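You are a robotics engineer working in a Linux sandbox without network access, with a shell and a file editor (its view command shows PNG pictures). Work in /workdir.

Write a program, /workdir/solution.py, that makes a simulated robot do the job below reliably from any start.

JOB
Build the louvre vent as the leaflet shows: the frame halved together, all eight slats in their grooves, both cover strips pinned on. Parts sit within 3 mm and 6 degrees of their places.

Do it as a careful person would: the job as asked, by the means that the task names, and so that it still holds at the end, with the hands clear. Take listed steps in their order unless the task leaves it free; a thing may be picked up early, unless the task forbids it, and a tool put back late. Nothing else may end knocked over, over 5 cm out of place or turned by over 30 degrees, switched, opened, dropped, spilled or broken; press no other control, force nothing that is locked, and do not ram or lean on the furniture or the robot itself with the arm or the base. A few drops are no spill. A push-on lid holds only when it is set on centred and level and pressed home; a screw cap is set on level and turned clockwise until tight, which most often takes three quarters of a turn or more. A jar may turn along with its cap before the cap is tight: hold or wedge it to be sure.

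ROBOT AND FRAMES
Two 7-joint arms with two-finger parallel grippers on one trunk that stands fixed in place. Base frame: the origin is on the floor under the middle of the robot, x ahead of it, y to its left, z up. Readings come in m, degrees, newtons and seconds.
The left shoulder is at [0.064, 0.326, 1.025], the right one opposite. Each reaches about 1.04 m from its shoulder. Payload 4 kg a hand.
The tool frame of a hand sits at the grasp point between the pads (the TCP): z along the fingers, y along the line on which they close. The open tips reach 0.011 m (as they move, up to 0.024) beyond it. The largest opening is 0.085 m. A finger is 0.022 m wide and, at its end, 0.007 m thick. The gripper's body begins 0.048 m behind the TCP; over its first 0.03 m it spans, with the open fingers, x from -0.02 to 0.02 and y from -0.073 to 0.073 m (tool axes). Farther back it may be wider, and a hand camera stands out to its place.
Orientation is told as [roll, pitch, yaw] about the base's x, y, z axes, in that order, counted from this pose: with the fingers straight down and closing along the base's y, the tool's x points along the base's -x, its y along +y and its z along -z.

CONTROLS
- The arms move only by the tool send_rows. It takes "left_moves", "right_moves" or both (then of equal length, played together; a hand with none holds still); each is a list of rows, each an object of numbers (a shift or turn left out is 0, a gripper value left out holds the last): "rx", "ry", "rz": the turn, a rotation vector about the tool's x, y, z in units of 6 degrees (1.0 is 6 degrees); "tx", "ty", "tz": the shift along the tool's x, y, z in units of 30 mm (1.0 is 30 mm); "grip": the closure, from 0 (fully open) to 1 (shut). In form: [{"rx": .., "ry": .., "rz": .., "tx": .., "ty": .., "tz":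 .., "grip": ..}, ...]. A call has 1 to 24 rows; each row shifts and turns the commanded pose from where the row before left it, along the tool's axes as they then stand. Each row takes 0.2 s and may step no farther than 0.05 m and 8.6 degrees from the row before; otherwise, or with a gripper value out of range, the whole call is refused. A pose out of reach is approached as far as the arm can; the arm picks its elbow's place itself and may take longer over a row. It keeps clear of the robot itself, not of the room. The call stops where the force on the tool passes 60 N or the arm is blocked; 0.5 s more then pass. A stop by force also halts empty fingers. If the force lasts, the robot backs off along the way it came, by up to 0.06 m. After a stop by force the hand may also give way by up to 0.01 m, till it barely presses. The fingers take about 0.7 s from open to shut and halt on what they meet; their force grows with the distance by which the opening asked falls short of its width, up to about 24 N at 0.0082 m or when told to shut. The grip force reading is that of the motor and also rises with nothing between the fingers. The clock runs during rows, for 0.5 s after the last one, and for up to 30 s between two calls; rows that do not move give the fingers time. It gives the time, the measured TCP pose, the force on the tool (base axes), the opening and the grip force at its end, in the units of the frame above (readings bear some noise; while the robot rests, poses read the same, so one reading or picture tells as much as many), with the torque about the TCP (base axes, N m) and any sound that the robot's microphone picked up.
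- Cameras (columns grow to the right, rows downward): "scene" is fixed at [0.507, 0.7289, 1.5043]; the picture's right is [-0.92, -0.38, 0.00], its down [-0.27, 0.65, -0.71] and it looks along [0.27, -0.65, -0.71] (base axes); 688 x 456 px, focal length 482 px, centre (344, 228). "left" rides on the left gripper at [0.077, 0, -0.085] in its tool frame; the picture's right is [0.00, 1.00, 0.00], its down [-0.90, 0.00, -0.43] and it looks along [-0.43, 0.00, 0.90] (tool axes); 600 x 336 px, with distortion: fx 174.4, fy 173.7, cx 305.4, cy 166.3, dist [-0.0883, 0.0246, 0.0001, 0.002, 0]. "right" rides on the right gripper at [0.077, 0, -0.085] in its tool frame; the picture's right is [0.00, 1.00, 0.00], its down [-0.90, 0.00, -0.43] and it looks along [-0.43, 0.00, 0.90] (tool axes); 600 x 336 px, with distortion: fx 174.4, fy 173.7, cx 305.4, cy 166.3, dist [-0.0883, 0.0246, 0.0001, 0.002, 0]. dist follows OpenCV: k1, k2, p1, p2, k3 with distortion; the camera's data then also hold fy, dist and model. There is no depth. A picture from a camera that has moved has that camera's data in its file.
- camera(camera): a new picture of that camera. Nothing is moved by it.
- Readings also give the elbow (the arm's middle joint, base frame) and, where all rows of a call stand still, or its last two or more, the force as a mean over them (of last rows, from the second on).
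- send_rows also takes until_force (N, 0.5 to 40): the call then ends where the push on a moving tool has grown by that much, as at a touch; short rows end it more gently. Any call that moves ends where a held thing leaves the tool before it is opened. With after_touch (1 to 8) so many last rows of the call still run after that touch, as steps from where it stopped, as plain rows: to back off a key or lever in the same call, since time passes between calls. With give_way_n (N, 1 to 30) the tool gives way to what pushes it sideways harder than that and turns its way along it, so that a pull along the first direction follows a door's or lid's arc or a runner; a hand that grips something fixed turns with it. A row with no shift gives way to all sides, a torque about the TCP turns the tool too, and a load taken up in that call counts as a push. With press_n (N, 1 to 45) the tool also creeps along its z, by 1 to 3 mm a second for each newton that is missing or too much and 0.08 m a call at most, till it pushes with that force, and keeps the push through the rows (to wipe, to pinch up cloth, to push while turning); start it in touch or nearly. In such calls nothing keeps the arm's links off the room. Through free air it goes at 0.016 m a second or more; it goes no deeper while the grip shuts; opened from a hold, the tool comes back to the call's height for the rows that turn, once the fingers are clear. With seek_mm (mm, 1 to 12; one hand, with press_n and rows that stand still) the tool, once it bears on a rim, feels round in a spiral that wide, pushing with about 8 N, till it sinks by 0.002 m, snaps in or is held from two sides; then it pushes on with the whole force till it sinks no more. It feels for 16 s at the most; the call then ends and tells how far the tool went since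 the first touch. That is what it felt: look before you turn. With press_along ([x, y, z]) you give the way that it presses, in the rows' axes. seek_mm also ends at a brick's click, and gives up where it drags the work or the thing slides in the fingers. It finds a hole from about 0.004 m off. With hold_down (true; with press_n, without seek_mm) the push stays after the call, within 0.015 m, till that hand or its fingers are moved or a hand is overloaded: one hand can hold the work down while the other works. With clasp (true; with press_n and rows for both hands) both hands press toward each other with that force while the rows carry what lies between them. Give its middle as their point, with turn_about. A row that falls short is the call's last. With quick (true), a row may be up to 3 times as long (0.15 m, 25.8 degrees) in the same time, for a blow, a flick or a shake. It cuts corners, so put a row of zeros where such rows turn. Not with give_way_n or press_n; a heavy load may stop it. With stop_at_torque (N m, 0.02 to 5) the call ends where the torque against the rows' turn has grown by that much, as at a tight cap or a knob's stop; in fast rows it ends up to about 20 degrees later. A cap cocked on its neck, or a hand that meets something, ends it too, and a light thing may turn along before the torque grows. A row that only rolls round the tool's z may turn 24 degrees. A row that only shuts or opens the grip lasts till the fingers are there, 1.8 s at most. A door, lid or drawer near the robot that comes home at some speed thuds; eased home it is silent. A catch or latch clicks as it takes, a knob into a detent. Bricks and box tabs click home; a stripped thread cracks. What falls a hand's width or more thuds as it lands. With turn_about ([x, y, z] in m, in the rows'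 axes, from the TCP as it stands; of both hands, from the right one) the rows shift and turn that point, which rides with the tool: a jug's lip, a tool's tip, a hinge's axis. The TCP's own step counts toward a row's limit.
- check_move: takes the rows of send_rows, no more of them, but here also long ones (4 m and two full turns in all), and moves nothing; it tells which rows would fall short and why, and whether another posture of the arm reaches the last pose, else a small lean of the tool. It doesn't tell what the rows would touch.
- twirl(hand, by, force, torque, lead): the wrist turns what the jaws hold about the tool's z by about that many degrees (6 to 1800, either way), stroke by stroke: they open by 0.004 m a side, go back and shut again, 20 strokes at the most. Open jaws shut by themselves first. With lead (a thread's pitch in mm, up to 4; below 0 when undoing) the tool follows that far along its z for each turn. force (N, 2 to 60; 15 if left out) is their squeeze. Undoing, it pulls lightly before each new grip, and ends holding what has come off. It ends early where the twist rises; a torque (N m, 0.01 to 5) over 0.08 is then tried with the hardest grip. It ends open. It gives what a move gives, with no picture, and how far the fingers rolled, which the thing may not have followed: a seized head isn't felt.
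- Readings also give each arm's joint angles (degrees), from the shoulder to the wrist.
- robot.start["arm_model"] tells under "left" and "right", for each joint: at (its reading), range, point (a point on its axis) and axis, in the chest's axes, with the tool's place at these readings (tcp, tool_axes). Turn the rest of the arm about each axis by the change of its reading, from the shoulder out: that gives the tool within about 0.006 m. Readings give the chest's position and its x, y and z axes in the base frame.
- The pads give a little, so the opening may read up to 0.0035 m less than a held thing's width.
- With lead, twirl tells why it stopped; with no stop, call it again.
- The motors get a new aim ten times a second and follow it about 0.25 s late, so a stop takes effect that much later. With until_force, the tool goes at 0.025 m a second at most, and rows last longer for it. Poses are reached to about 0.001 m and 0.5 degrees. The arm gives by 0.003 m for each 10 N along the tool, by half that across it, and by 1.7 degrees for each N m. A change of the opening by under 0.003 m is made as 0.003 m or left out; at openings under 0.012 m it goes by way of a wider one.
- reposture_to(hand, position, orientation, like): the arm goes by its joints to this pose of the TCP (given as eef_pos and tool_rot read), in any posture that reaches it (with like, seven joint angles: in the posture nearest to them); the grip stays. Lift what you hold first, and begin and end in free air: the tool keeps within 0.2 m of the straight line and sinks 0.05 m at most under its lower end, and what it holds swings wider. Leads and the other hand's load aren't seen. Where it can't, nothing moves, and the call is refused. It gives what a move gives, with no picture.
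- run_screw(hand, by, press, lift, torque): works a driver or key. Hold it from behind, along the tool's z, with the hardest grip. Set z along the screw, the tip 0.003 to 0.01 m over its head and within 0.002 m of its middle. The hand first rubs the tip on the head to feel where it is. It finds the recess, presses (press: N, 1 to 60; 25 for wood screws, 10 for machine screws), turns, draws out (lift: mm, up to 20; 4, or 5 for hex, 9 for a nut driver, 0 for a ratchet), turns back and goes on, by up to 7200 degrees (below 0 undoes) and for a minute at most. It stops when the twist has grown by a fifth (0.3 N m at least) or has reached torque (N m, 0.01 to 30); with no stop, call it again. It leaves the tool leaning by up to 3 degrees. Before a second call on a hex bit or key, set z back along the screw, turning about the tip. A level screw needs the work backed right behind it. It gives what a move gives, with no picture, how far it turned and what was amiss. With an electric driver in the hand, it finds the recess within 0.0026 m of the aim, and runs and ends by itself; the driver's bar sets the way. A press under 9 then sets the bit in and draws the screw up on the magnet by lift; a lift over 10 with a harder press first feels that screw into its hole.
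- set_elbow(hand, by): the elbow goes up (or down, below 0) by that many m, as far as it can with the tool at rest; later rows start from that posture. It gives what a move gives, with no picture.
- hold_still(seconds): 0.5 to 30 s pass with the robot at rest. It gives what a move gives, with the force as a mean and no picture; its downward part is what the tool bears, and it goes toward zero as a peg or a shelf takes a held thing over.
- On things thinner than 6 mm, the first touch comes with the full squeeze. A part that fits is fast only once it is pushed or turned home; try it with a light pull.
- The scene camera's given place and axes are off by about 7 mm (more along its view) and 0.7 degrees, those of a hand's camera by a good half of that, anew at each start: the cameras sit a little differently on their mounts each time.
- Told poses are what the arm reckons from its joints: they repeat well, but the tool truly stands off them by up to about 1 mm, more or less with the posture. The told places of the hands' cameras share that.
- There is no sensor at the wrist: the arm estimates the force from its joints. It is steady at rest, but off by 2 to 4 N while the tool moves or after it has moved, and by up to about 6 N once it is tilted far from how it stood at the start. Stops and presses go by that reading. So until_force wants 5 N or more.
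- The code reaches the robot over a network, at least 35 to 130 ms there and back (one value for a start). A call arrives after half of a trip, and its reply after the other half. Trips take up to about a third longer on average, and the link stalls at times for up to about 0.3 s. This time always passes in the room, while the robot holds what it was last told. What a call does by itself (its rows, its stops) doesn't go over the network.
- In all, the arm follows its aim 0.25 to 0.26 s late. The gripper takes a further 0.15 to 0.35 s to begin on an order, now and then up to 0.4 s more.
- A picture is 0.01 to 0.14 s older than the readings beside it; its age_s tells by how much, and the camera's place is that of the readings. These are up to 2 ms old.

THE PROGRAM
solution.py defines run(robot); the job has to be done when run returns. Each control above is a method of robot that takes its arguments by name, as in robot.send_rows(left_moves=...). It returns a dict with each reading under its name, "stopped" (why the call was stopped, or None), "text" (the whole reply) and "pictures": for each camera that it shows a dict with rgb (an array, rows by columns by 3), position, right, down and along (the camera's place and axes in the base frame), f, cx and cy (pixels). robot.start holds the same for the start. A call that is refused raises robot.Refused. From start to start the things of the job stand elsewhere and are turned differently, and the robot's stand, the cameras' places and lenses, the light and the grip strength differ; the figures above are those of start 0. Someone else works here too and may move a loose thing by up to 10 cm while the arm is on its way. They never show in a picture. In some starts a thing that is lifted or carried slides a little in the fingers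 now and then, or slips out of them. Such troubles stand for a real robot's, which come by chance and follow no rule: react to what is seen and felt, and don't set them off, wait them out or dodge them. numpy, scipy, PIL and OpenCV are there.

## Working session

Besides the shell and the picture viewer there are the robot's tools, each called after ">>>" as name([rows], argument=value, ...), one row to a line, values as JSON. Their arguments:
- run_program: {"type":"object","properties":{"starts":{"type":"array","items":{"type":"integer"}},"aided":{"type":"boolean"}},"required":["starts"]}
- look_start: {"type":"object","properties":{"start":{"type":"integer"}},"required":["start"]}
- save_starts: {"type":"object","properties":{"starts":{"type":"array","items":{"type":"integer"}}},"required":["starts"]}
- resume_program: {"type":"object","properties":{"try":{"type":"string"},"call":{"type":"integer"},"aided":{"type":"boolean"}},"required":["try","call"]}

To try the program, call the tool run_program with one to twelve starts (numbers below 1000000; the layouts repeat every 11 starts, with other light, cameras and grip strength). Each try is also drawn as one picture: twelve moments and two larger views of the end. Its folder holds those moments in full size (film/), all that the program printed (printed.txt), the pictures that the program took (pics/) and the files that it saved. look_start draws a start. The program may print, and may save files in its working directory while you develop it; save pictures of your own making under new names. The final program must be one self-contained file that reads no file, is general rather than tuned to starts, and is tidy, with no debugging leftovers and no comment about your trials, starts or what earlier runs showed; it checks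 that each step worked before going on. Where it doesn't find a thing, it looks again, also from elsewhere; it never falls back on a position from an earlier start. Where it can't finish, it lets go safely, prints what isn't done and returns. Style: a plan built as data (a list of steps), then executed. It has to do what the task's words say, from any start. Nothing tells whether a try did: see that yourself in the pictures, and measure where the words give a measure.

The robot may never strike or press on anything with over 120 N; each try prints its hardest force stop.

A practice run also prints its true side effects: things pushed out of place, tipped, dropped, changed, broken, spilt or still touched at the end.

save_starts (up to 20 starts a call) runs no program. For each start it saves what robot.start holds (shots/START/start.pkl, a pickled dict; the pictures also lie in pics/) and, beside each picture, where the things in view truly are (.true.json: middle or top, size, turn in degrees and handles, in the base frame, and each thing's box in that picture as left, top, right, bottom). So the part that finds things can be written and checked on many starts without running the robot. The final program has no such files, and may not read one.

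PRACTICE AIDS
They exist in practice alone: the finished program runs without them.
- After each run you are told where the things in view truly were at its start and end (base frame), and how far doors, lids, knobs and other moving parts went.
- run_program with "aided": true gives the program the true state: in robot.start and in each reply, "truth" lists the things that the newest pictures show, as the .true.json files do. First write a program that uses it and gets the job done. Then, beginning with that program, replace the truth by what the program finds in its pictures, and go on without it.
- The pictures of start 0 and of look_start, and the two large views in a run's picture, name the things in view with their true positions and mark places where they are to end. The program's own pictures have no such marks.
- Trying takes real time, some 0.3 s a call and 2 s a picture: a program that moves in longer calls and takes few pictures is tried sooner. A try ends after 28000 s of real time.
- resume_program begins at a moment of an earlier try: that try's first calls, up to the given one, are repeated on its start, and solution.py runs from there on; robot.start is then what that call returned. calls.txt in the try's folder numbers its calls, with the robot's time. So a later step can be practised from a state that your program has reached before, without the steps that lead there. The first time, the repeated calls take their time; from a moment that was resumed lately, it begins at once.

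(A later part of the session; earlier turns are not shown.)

View /workdir/v/a.png

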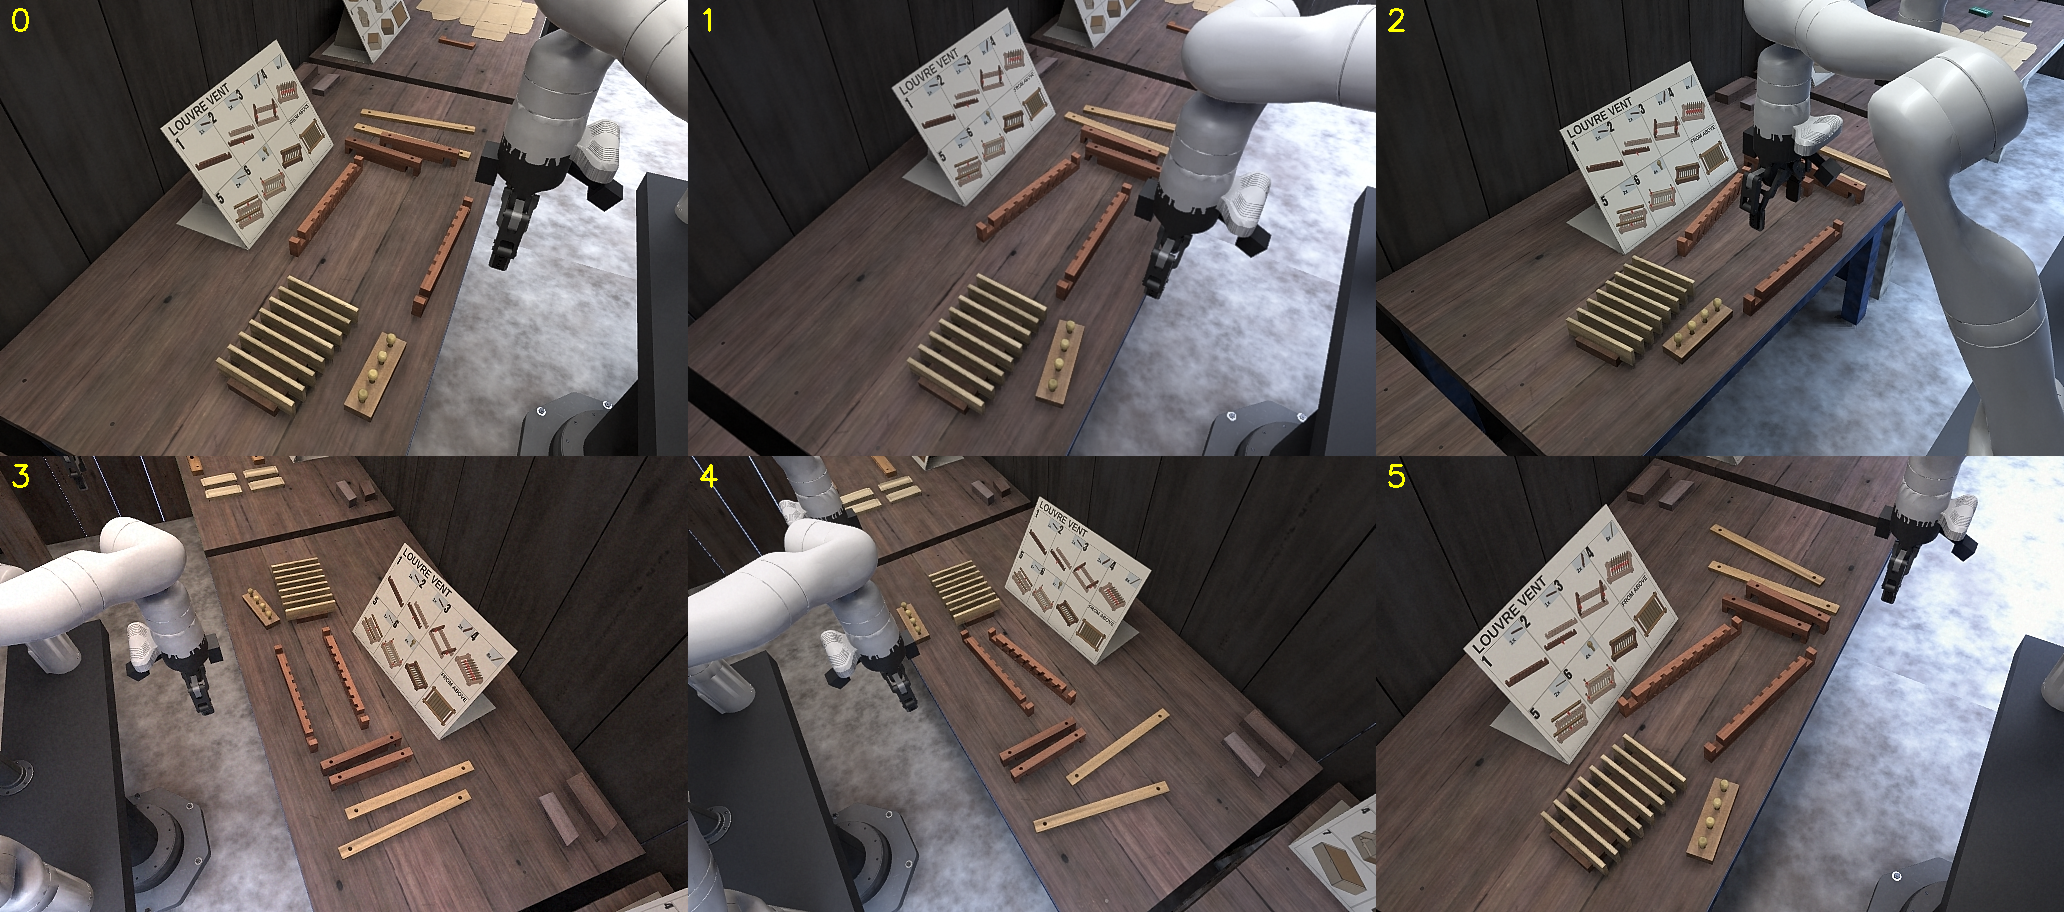

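View /workdir/v/b.png

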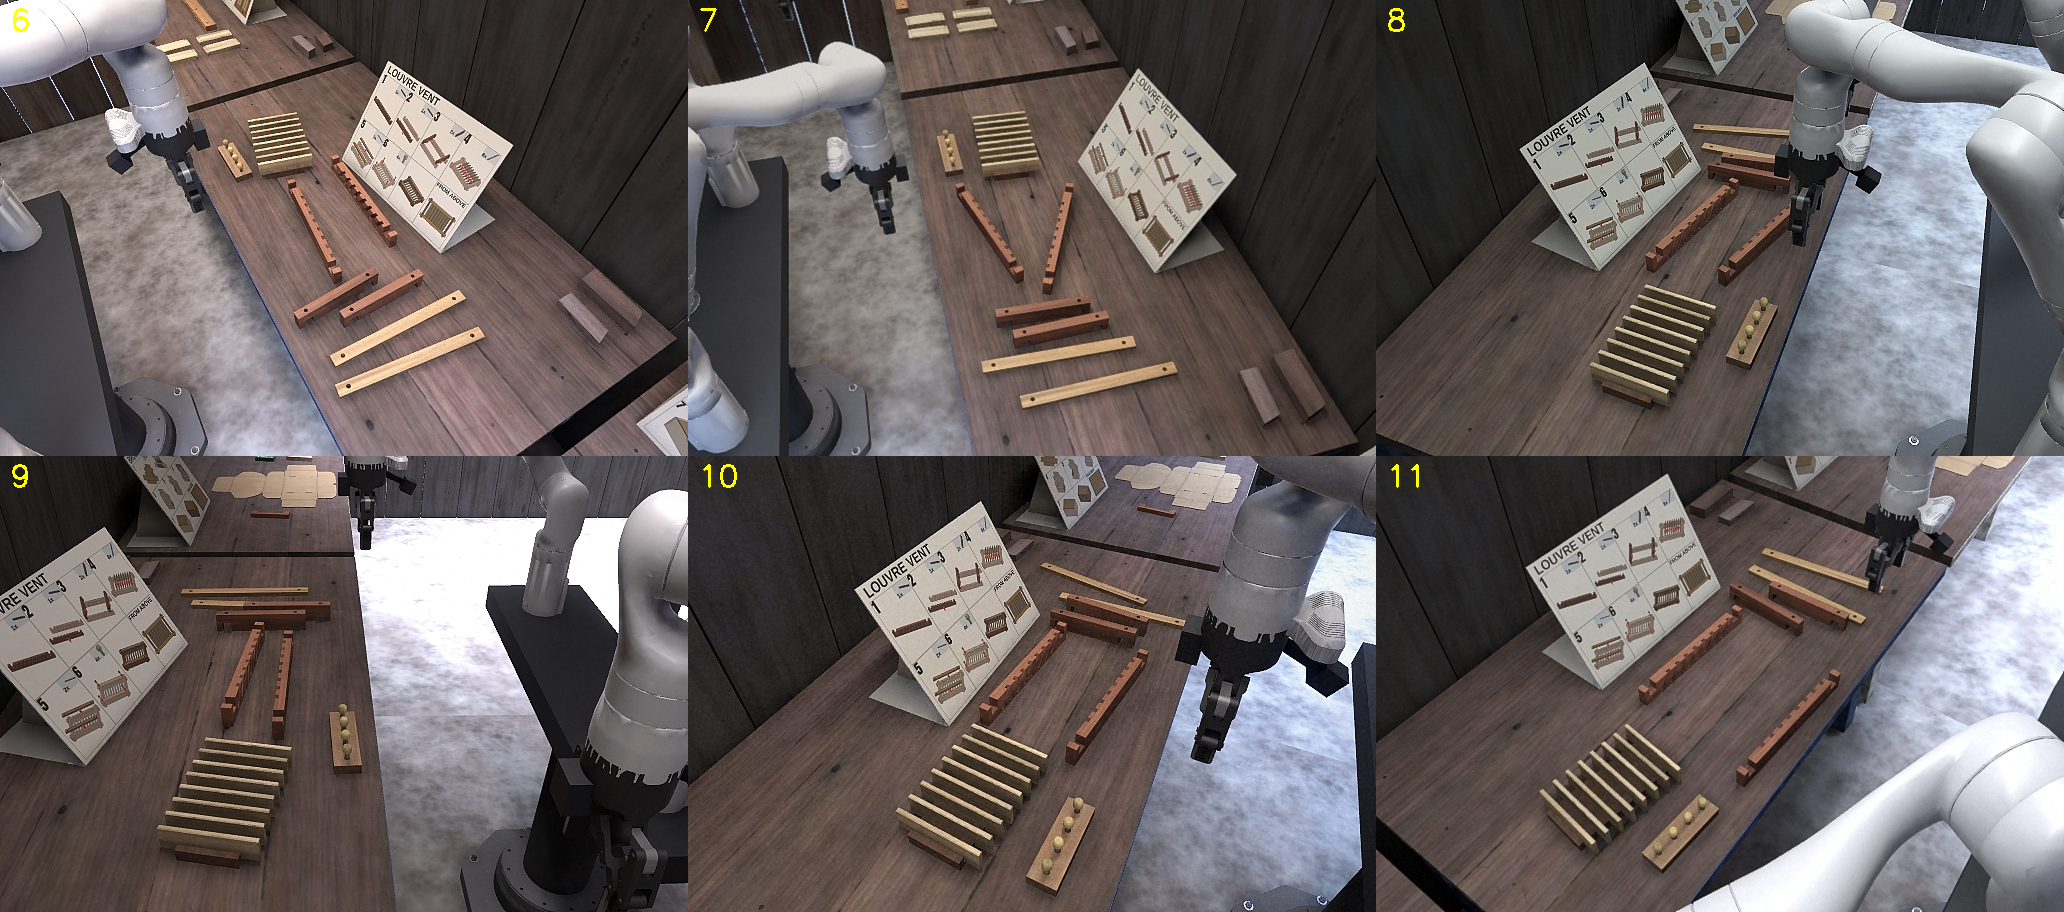

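View /workdir/v/c.png

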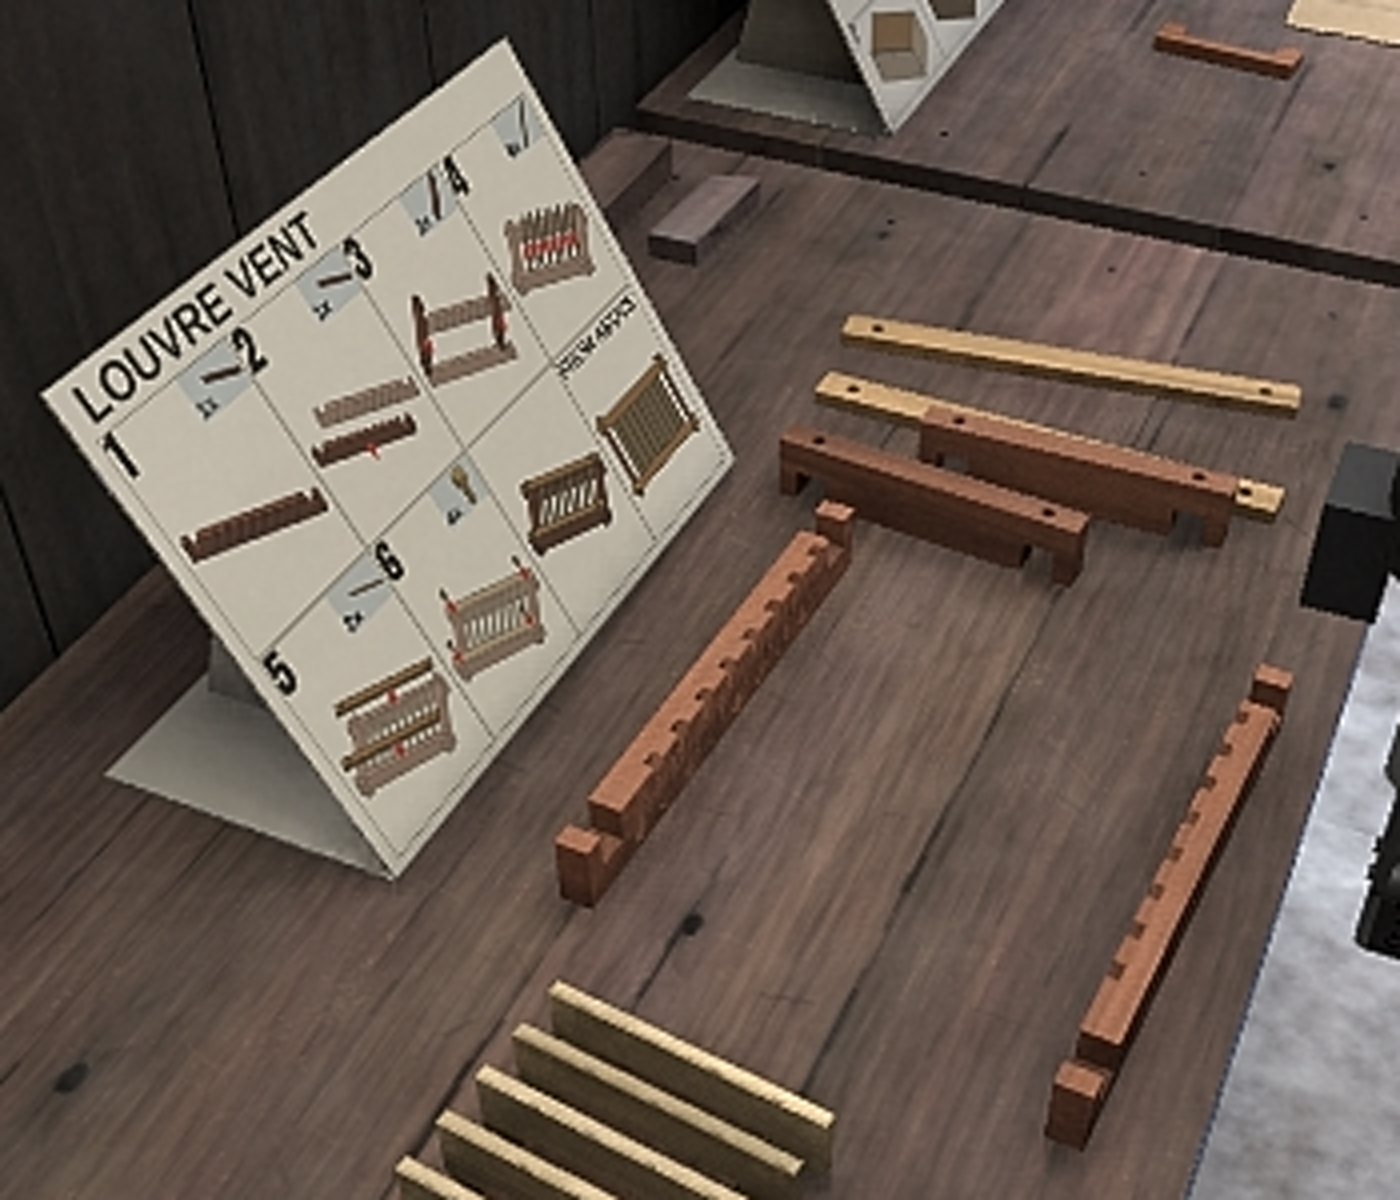

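```bash
cd /workdir; cat > solution.py <<'EOF'
import numpy as np, pickle, os, sys, time
from scipy.spatial.transform import Rotation as Rot
R0 = np.diag([-1.0, 1.0, -1.0])
def rot(rpy): return Rot.from_euler('xyz', rpy, degrees=True).as_matrix() @ R0
def run(robot):
    print(os.getcwd(), os.listdir('.'), os.path.exists('/workdir/shots'), [a for a in dir(robot) if not a.startswith('_')])
    last = [robot.start]
    print(robot.start.get('truth'))
    shots = []
    def pose(h):
        r = last[0]
        return np.array(r[h+'_eef_pos']), rot(r[h+'_tool_rot'])
    def go(h, p, rpy, grip=None):
        p0, Ra = pose(h); Rb = rot(rpy); p = np.array(p)
        rv = Rot.from_matrix(Ra.T @ Rb).as_rotvec()
        n = int(max(np.linalg.norm(p-p0)/0.04, np.degrees(np.linalg.norm(rv))/8))+1
        rows = []
        for i in range(n):
            R = Ra @ Rot.from_rotvec(rv*i/n).as_matrix()
            t = R.T @ (p-p0)/n/0.03; w = np.degrees(rv)/n/6
            row = dict(tx=t[0], ty=t[1], tz=t[2], rx=w[0], ry=w[1], rz=w[2])
            if grip is not None: row['grip'] = grip
            rows.append({k: float(v) for k, v in row.items()})
        for i in range(0, n, 24):
            t0=time.time()
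            last[0] = robot.send_rows(**{h+'_moves': rows[i:i+24]})
        r = last[0]
        print(h, p, rpy, '->', r[h+'_eef_pos'], r[h+'_tool_rot'], r['stopped'], list(r['pictures']), r['time_s'], time.time()-t0)
    def shot(h, name):
        r = robot.camera(camera=h)
        shots.append((name, {k: v for k, v in r.items()}))
        return r
    go('right', [0.75, -0.1, 1.0], [0, 0, 0]); print(last[0]['text']); print(shot('right', 'a')['text'])
    go('right', [0.85, 0.0, 0.95], [0, -30, 0]); shot('right', 'leaflet')
    go('right', [0.88, 0.08, 0.92], [0, -30, 0]); shot('right', 'leaflet2')
    go('right', [0.88, -0.08, 0.92], [0, -30, 0]); shot('right', 'leaflet3')
    for y in (-0.11, -0.02, 0.08):
        go('right', [0.80, y, 0.83], [0, -10, 0]); shot('right', 'far')
        go('right', [0.78, y, 0.79], [0, -25, 0]); shot('right', 'far')
    go('right', [0.78, 0.08, 0.9], [0, 0, 0])
    for y in (0.12, 0.03, -0.08):
        go('right', [0.63, y, 0.83], [0, 0, 0]); shot('right', 'near')
        go('right', [0.67, y, 0.83], [0, 30, 0]); shot('right', 'near')
    go('right', [0.72, -0.26, 0.83], [0, 0, 0]); shot('right', 'ends')
    go('right', [0.76, -0.26, 0.83], [0, 0, -90]); shot('right', 'ends')
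    go('right', [0.76, -0.33, 0.83], [0, 0, -90]); shot('right', 'ends')
    go('right', [0.70, -0.40, 0.82], [0, 0, 0]); shot('right', 'strips')
    go('left', [0.6, 0.35, 0.95], [0, 0, 0]); shot('left', 'pins')
    go('left', [0.6, 0.35, 0.82], [0, 0, 0]); shot('left', 'pins')
    go('left', [0.56, 0.35, 0.80], [0, -30, 0]); shot('left', 'pins')
    go('left', [0.6, 0.35, 0.85], [0, 0, 0])
    go('left', [0.72, 0.35, 0.83], [0, 0, 0]); shot('left', 'slats')
    go('left', [0.68, 0.35, 0.82], [0, -30, 0]); shot('left', 'slats')
    pickle.dump(shots, open('survey.pkl', 'wb'))
EOF
```

```text
(no output)
```

>>> run_program(starts=[0], aided=true)

```text
start 0: the program ran to its end; ended at 52 s after 52 calls; force stops 0; side effects: none; picture: runs/002_start0/film.png
truly, at the start (base frame, m): far vent side middle [0.849, -0.017, 0.762], turned -93.0 degrees; near vent side middle [0.565, 0.029, 0.762], turned -94.0 degrees; vent end middle [0.797, -0.232, 0.762], turned -95.0 degrees; cover strip middle [0.755, -0.345, 0.746], turned -2.0 degrees; vent end middle [0.721, -0.297, 0.762], turned -90.0 degrees; cover strip middle [0.768, -0.446, 0.746], turned 6.0 degrees; louvre slat middle [0.773, 0.446, 0.769], turned -98.0 degrees; louvre slat middle [0.769, 0.418, 0.769], turned -98.0 degrees; louvre slat middle [0.766, 0.389, 0.769], turned -98.0 degrees; louvre slat middle [0.762, 0.36, 0.769], turned -98.0 degrees; louvre slat middle [0.758, 0.331, 0.769], turned -98.0 degrees; louvre slat middle [0.754, 0.303, 0.769], turned -98.0 degrees; louvre slat middle [0.75, 0.274, 0.769], turned -98.0 degrees; louvre slat middle [0.746, 0.245, 0.769], turned -98.0 degrees; headed pin middle [0.606, 0.396, 0.769], turned -94.0 degrees; headed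 pin middle [0.603, 0.358, 0.769], turned -94.0 degrees
truly, at the end (base frame, m): far vent side middle [0.849, -0.017, 0.762], turned -93.0 degrees; near vent side middle [0.565, 0.029, 0.762], turned -94.0 degrees; vent end middle [0.797, -0.232, 0.762], turned -95.0 degrees; cover strip middle [0.755, -0.345, 0.746], turned -2.0 degrees; vent end middle [0.721, -0.297, 0.762], turned -90.0 degrees; cover strip middle [0.768, -0.446, 0.746], turned 6.0 degrees; louvre slat middle [0.773, 0.446, 0.769], turned -98.0 degrees; louvre slat middle [0.769, 0.418, 0.769], turned -98.0 degrees; louvre slat middle [0.766, 0.389, 0.769], turned -98.0 degrees; louvre slat middle [0.762, 0.36, 0.769], turned -98.0 degrees; louvre slat middle [0.758, 0.331, 0.769], turned -98.0 degrees; louvre slat middle [0.754, 0.303, 0.769], turned -98.0 degrees; louvre slat middle [0.75, 0.274, 0.769], turned -98.0 degrees; louvre slat middle [0.746, 0.245, 0.769], turned -98.0 degrees; headed pin middle [0.606, 0.396, 0.769], turned -94.0 degrees; headed pin middle [0.603, 0.358, 0.769], turned -94.0 degrees
] None [] 10.8 0.7770452499389648
right [ 0.78 -0.11  0.79] [0, -25, 0] -> [0.7797, -0.1106, 0.7889] [0.1, -24.8, 0.0] None [] 12.3 0.876157283782959
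right [ 0.8  -0.02  0.83] [0, -10, 0] -> [0.7951, -0.0358, 0.8223] [0.0, -12.9, -0.3] None [] 14.3 1.0800786018371582
right [ 0.78 -0.02  0.79] [0, -25, 0] -> [0.7803, -0.0205, 0.7906] [0.3, -25.0, -0.1] None [] 16.1 1.0438098907470703
right [0.8  0.08 0.83] [0, -10, 0] -> [0.789, 0.0305, 0.8097] [0.2, -17.4, 0.2] None [] 17.8 0.9708826541900635
right [0.78 0.08 0.79] [0, -25, 0] -> [0.7799, 0.0802, 0.7903] [0.0, -25.0, 0.0] None [] 19.2 0.7511744499206543
right [0.78 0.08 0.9 ] [0, 0, 0] -> [0.7787, 0.0789, 0.8083] [0.1, -21.2, -0.2] None [] 20.6 0.8947038650512695
right [0.63 0.12 0.83] [0, 0, 0] -> [0.6304, 0.1204, 0.8305] [0.0, -0.2, 0.1] None [] 22.0 0.827233076095581
right [0.67 0.12 0.83] [0, 30, 0] -> [0.6295, 0.1192, 0.8306] [0.0, 0.1, 0.1] None [] 23.3 0.7366676330566406
right [0.63 0.03 0.83] [0, 0, 0] -> [0.6298, 0.0297, 0.8293] [0.1, 0.0, 0.1] None [] 25.6 1.2460908889770508
right [0.67 0.03 0.83] [0, 30, 0] -> [0.642, 0.0302, 0.8289] [0.2, 9.3, 0.0] None [] 27.2 0.8989882469177246
right [ 0.63 -0.08  0.83] [0, 0, 0] -> [0.6299, -0.0804, 0.8301] [0.1, 0.0, 0.0] None [] 29.1 1.0566797256469727
right [ 0.67 -0.08  0.83] [0, 30, 0] -> [0.6527, -0.0798, 0.8298] [0.0, 17.0, 0.1] None [] 30.9 0.9894232749938965
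right [ 0.72 -0.26  0.83] [0, 0, 0] -> [0.7195, -0.2604, 0.8299] [0.4, -0.1, -0.1] None [] 32.8 0.9905903339385986
right [ 0.76 -0.26  0.83] [0, 0, -90] -> [0.7596, -0.26, 0.8308] [-0.2, -0.5, -89.7] None [] 36.5 2.0073091983795166
right [ 0.76 -0.33  0.83] [0, 0, -90] -> [0.7592, -0.3299, 0.8302] [0.1, 0.1, -90.2] None [] 37.5 0.5083966255187988
right [ 0.7  -0.4   0.82] [0, 0, 0] -> [0.701, -0.4005, 0.8192] [0.0, 0.0, 0.0] None [] 41.4 1.8507025241851807
left [0.6  0.35 0.95] [0, 0, 0] -> [0.5995, 0.3501, 0.95] [-0.1, 0.1, 0.0] None [] 43.1 0.866802453994751
left [0.6  0.35 0.82] [0, 0, 0] -> [0.6, 0.3496, 0.8203] [0.0, 0.1, 0.0] None [] 44.5 0.6978356838226318
left [0.56 0.35 0.8 ] [0, -30, 0] -> [0.5601, 0.3504, 0.7995] [0.0, -30.1, 0.0] None [] 46.2 0.8172974586486816
left [0.6  0.35 0.85] [0, 0, 0] -> [0.6, 0.3503, 0.8495] [-0.3, 0.0, -0.3] None [] 47.7 0.9100773334503174
left [0.72 0.35 0.83] [0, 0, 0] -> [0.7207, 0.3512, 0.8313] [0.3, 0.0, 0.3] None [] 49.8 1.1536498069763184
left [0.68 0.35 0.82] [0, -30, 0] -> [0.6798, 0.3489, 0.8185] [-0.1, -30.1, 0.1] None [] 52.1 1.2499568462371826
```

```bash
cd /workdir; ls runs/* runs/002_start0/pics; cut -c1-600 runs/002_start0/printed.txt | head -60; head -20 runs/002_start0/calls.txt | cut -c1-300
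```

```text
runs/002_start0:
calls.txt
film
film.png
pics
printed.txt
solution.py
survey.pkl

runs/002_start0/pics:
000_left.json
000_left.png
000_right.json
000_right.png
000_scene.json
000_scene.png
002_right.json
002_right.png
005_right.json
005_right.png
007_right.json
007_right.png
009_right.json
009_right.png
011_right.json
011_right.png
014_right.json
014_right.png
016_right.json
016_right.png
018_right.json
018_right.png
021_right.json
021_right.png
023_right.json
023_right.png
026_right.json
026_right.png
029_right.json
029_right.png
031_right.json
031_right.png
033_right.json
033_right.png
036_right.json
036_right.png
038_right.json
038_right.png
040_right.json
040_right.png
043_right.json
043_right.png
045_right.json
045_right.png
047_right.json
047_right.png
050_left.json
050_left.png
052_left.json
052_left.png
054_left.json
054_left.png
058_left.json
058_left.png
060_left.json
060_left.png
/workdir/runs/002_start0 ['.link', 'solution.py', 'printed.txt', 'pics'] True ['Refused', 'start']
[{'name': 'far vent side', 'centre': [0.849, -0.017, 0.762], 'size': [0.328, 0.02, 0.044], 'yaw': -93.0, 'tilt': 0, 'foot_top_z': [0.74, 0.784]}, {'name': 'near vent side', 'centre': [0.565, 0.029, 0.762], 'size': [0.328, 0.02, 0.044], 'yaw': -94.0, 'tilt': 0, 'foot_top_z': [0.74, 0.784]}, {'name': 'vent end', 'centre': [0.797, -0.232, 0.762], 'size': [0.02, 0.208, 0.044], 'yaw': -95.0, 'tilt': 0, 'foot_top_z': [0.74, 0.784]}, {'name': 'cover strip', 'centre': [0.755, -0.345, 0.746], 'size': [0.328, 0.026, 0.012], 'yaw': -2.0, 'tilt': 0, 'foot_top_z': [0.74, 0.752]}, {'name': 'vent end', 'cent
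right [ 0.75 -0.1   1.  ] [0, 0, 0] -> [0.6921, -0.1034, 1.0153] [0.0, -0.1, 0.0] None [] 2.6 1.681107521057129
time_s: 2.6
left_eef_pos: [0.4743, 0.2655, 1.07]
left_tool_rot: [0.0, 0.0, 0.0]
left_contact_force: [0.3, 0.3, -0.1]
left_moment: [-0.07, 0.03, 0.0]
left_width: 0.0852
left_finger_force: 0.0
left_joint angles: [139.0, -44.9, 81.6, 86.0, 44.9, 98.7, 127.8]
left_elbow: [0.2881, 0.514, 1.3269]
right_eef_pos: [0.6921, -0.1034, 1.0153]
right_tool_rot: [0.0, -0.1, 0.0]
right_contact_force: [-1.2, 0.1, -1.3]
right_moment: [-0.12, -0.13, -0.06]
right_width: 0.0852
right_finger_force: 0.0
right_joint angles: [19.5, 65.8, -22.2, 1.1, 22.1, 113.1, 160.0]
right_elbow: [0.4227, -0.208, 1.199]
right hand out of reach, approached as far as the arm can: row 7 (row 7: joint 4 at its end (1 is at the shoulder); short by 0.021 m and 0.0 degrees)
right joints allow a turn about the tool's z of: [330.0, -10.0]
chest position: [-0.0001, 0.0001, 1.0249]
chest axes: [[1.0, 0.0, 0.0], [0.0, 1.0, 0.0], [0.0, 0.0, 1.0]]
taken
right [0.85 0.   0.95] [0, -30, 0] -> [0.8395, -0.0061, 0.9528] [0.0, -29.1, 0.0] None [] 6.8 2.5311174392700195
right [0.88 0.08 0.92] [0, -30, 0] -> [0.8405, -0.003, 0.9519] [0.4, -29.3, -0.2] None [] 8.0 0.6729428768157959
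right [ 0.88 -0.08  0.92] [0, -30, 0] -> [0.8801, -0.0797, 0.9198] [0.2, -30.1, 0.0] None [] 9.2 0.6875090599060059
right [ 0.8  -0.11  0.83] [0, -10, 0] -> [0.8003, -0.1109, 0.8313] [-0.3, -10.1, 0.2] None [] 10.8 0.7770452499389648
right [ 0.78 -0.11  0.79] [0, -25, 0] -> [0.7797, -0.1106, 0.7889] [0.1, -24.8, 0.0] None [] 12.3 0.876157283782959
right [ 0.8  -0.02  0.83] [0, -10, 0] -> [0.7951, -0.0358, 0.8223] [0.0, -12.9, -0.3] None [] 14.3 1.0800786018371582
right [ 0.78 -0.02  0.79] [0, -25, 0] -> [0.7803, -0.0205, 0.7906] [0.3, -25.0, -0.1] None [] 16.1 1.0438098907470703
right [0.8  0.08 0.83] [0, -10, 0] -> [0.789, 0.0305, 0.8097] [0.2, -17.4, 0.2] None [] 17.8 0.9708826541900635
right [0.78 0.08 0.79] [0, -25, 0] -> [0.7799, 0.0802, 0.7903] [0.0, -25.0, 0.0] None [] 19.2 0.7511744499206543
right [0.78 0.08 0.9 ] [0, 0, 0] -> [0.7787, 0.0789, 0.8083] [0.1, -21.2, -0.2] None [] 20.6 0.8947038650512695
right [0.63 0.12 0.83] [0, 0, 0] -> [0.6304, 0.1204, 0.8305] [0.0, -0.2, 0.1] None [] 22.0 0.827233076095581
right [0.67 0.12 0.83] [0, 30, 0] -> [0.6295, 0.1192, 0.8306] [0.0, 0.1, 0.1] None [] 23.3 0.7366676330566406
right [0.63 0.03 0.83] [0, 0, 0] -> [0.6298, 0.0297, 0.8293] [0.1, 0.0, 0.1] None [] 25.6 1.2460908889770508
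right [0.67 0.03 0.83] [0, 30, 0] -> [0.642, 0.0302, 0.8289] [0.2, 9.3, 0.0] None [] 27.2 0.8989882469177246
right [ 0.63 -0.08  0.83] [0, 0, 0] -> [0.6299, -0.0804, 0.8301] [0.1, 0.0, 0.0] None [] 29.1 1.0566797256469727
right [ 0.67 -0.08  0.83] [0, 30, 0] -> [0.6527, -0.0798, 0.8298] [0.0, 17.0, 0.1] None [] 30.9 0.9894232749938965
right [ 0.72 -0.26  0.83] [0, 0, 0] -> [0.7195, -0.2604, 0.8299] [0.4, -0.1, -0.1] None [] 32.8 0.9905903339385986
right [ 0.76 -0.26  0.83] [0, 0, -90] -> [0.7596, -0.26, 0.8308] [-0.2, -0.5, -89.7] None [] 36.5 2.0073091983795166
right [ 0.76 -0.33  0.83] [0, 0, -90] -> [0.7592, -0.3299, 0.8302] [0.1, 0.1, -90.2] None [] 37.5 0.5083966255187988
right [ 0.7  -0.4   0.82] [0, 0, 0] -> [0.701, -0.4005, 0.8192] [0.0, 0.0, 0.0] None [] 41.4 1.8507025241851807
left [0.6  0.35 0.95] [0, 0, 0] -> [0.5995, 0.3501, 0.95] [-0.1, 0.1, 0.0] None [] 43.1 0.866802453994751
left [0.6  0.35 0.82] [0, 0, 0] -> [0.6, 0.3496, 0.8203] [0.0, 0.1, 0.0] None [] 44.5 0.6978356838226318
left [0.56 0.35 0.8 ] [0, -30, 0] -> [0.5601, 0.3504, 0.7995] [0.0, -30.1, 0.0] None [] 46.2 0.8172974586486816
left [0.6  0.35 0.85] [0, 0, 0] -> [0.6, 0.3503, 0.8495] [-0.3, 0.0, -0.3] None [] 47.7 0.9100773334503174
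left [0.72 0.35 0.83] [0, 0, 0] -> [0.7207, 0.3512, 0.8313] [0.3, 0.0, 0.3] None [] 49.8 1.1536498069763184
left [0.68 0.35 0.82] [0, -30, 0] -> [0.6798, 0.3489, 0.8185] [-0.1, -30.1, 0.1] None [] 52.1 1.2499568462371826
1 2.6 s send_rows
2 2.7 s camera
3 6.8 s send_rows
4 6.8 s camera
5 8.0 s send_rows
6 8.0 s camera
7 9.2 s send_rows
8 9.3 s camera
9 10.8 s send_rows
10 10.8 s camera
11 12.3 s send_rows
12 12.4 s camera
13 14.3 s send_rows
14 14.3 s camera
15 16.1 s send_rows
16 16.1 s camera
17 17.8 s send_rows
18 17.9 s camera
19 19.2 s send_rows
20 19.2 s camera
```

```bash
cd /workdir; cat > mont.py <<'EOF'
import cv2,numpy as np,sys
def mont(files,out,cols=2,scale=1.0,flip=True):
    ims=[]
    for f in files:
        im=cv2.imread(f)
        if flip and 'scene' not in f: im=im[::-1,::-1].copy()
        im=cv2.resize(im,None,fx=scale,fy=scale,interpolation=cv2.INTER_CUBIC)
        cv2.putText(im,f.split('/')[-1],(5,15),0,0.5,(0,255,255),1)
        ims.append(im)
    h=max(i.shape[0] for i in ims); w=max(i.shape[1] for i in ims)
    ims=[cv2.copyMakeBorder(i,0,h-i.shape[0],0,w-i.shape[1],0) for i in ims]
    while len(ims)%cols: ims.append(ims[0]*0)
    cv2.imwrite(out,np.vstack([np.hstack(ims[i:i+cols]) for i in range(0,len(ims),cols)]))
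if __name__=='__main__':
    mont(sys.argv[4:],sys.argv[1],int(sys.argv[2]),float(sys.argv[3]))
EOF
P=runs/002_start0/pics
python3 mont.py v/a.png 2 1.6 $P/005_right.png $P/009_right.png $P/011_right.png $P/014_right.png $P/016_right.png $P/018_right.png
python3 mont.py v/b.png 2 1.6 $P/023_right.png $P/029_right.png $P/033_right.png $P/038_right.png $P/040_right.png $P/045_right.png
python3 mont.py v/c.png 2 1.6 $P/047_right.png $P/050_left.png $P/052_left.png $P/054_left.png $P/058_left.png $P/060_left.png
```

```text
(no output)
```

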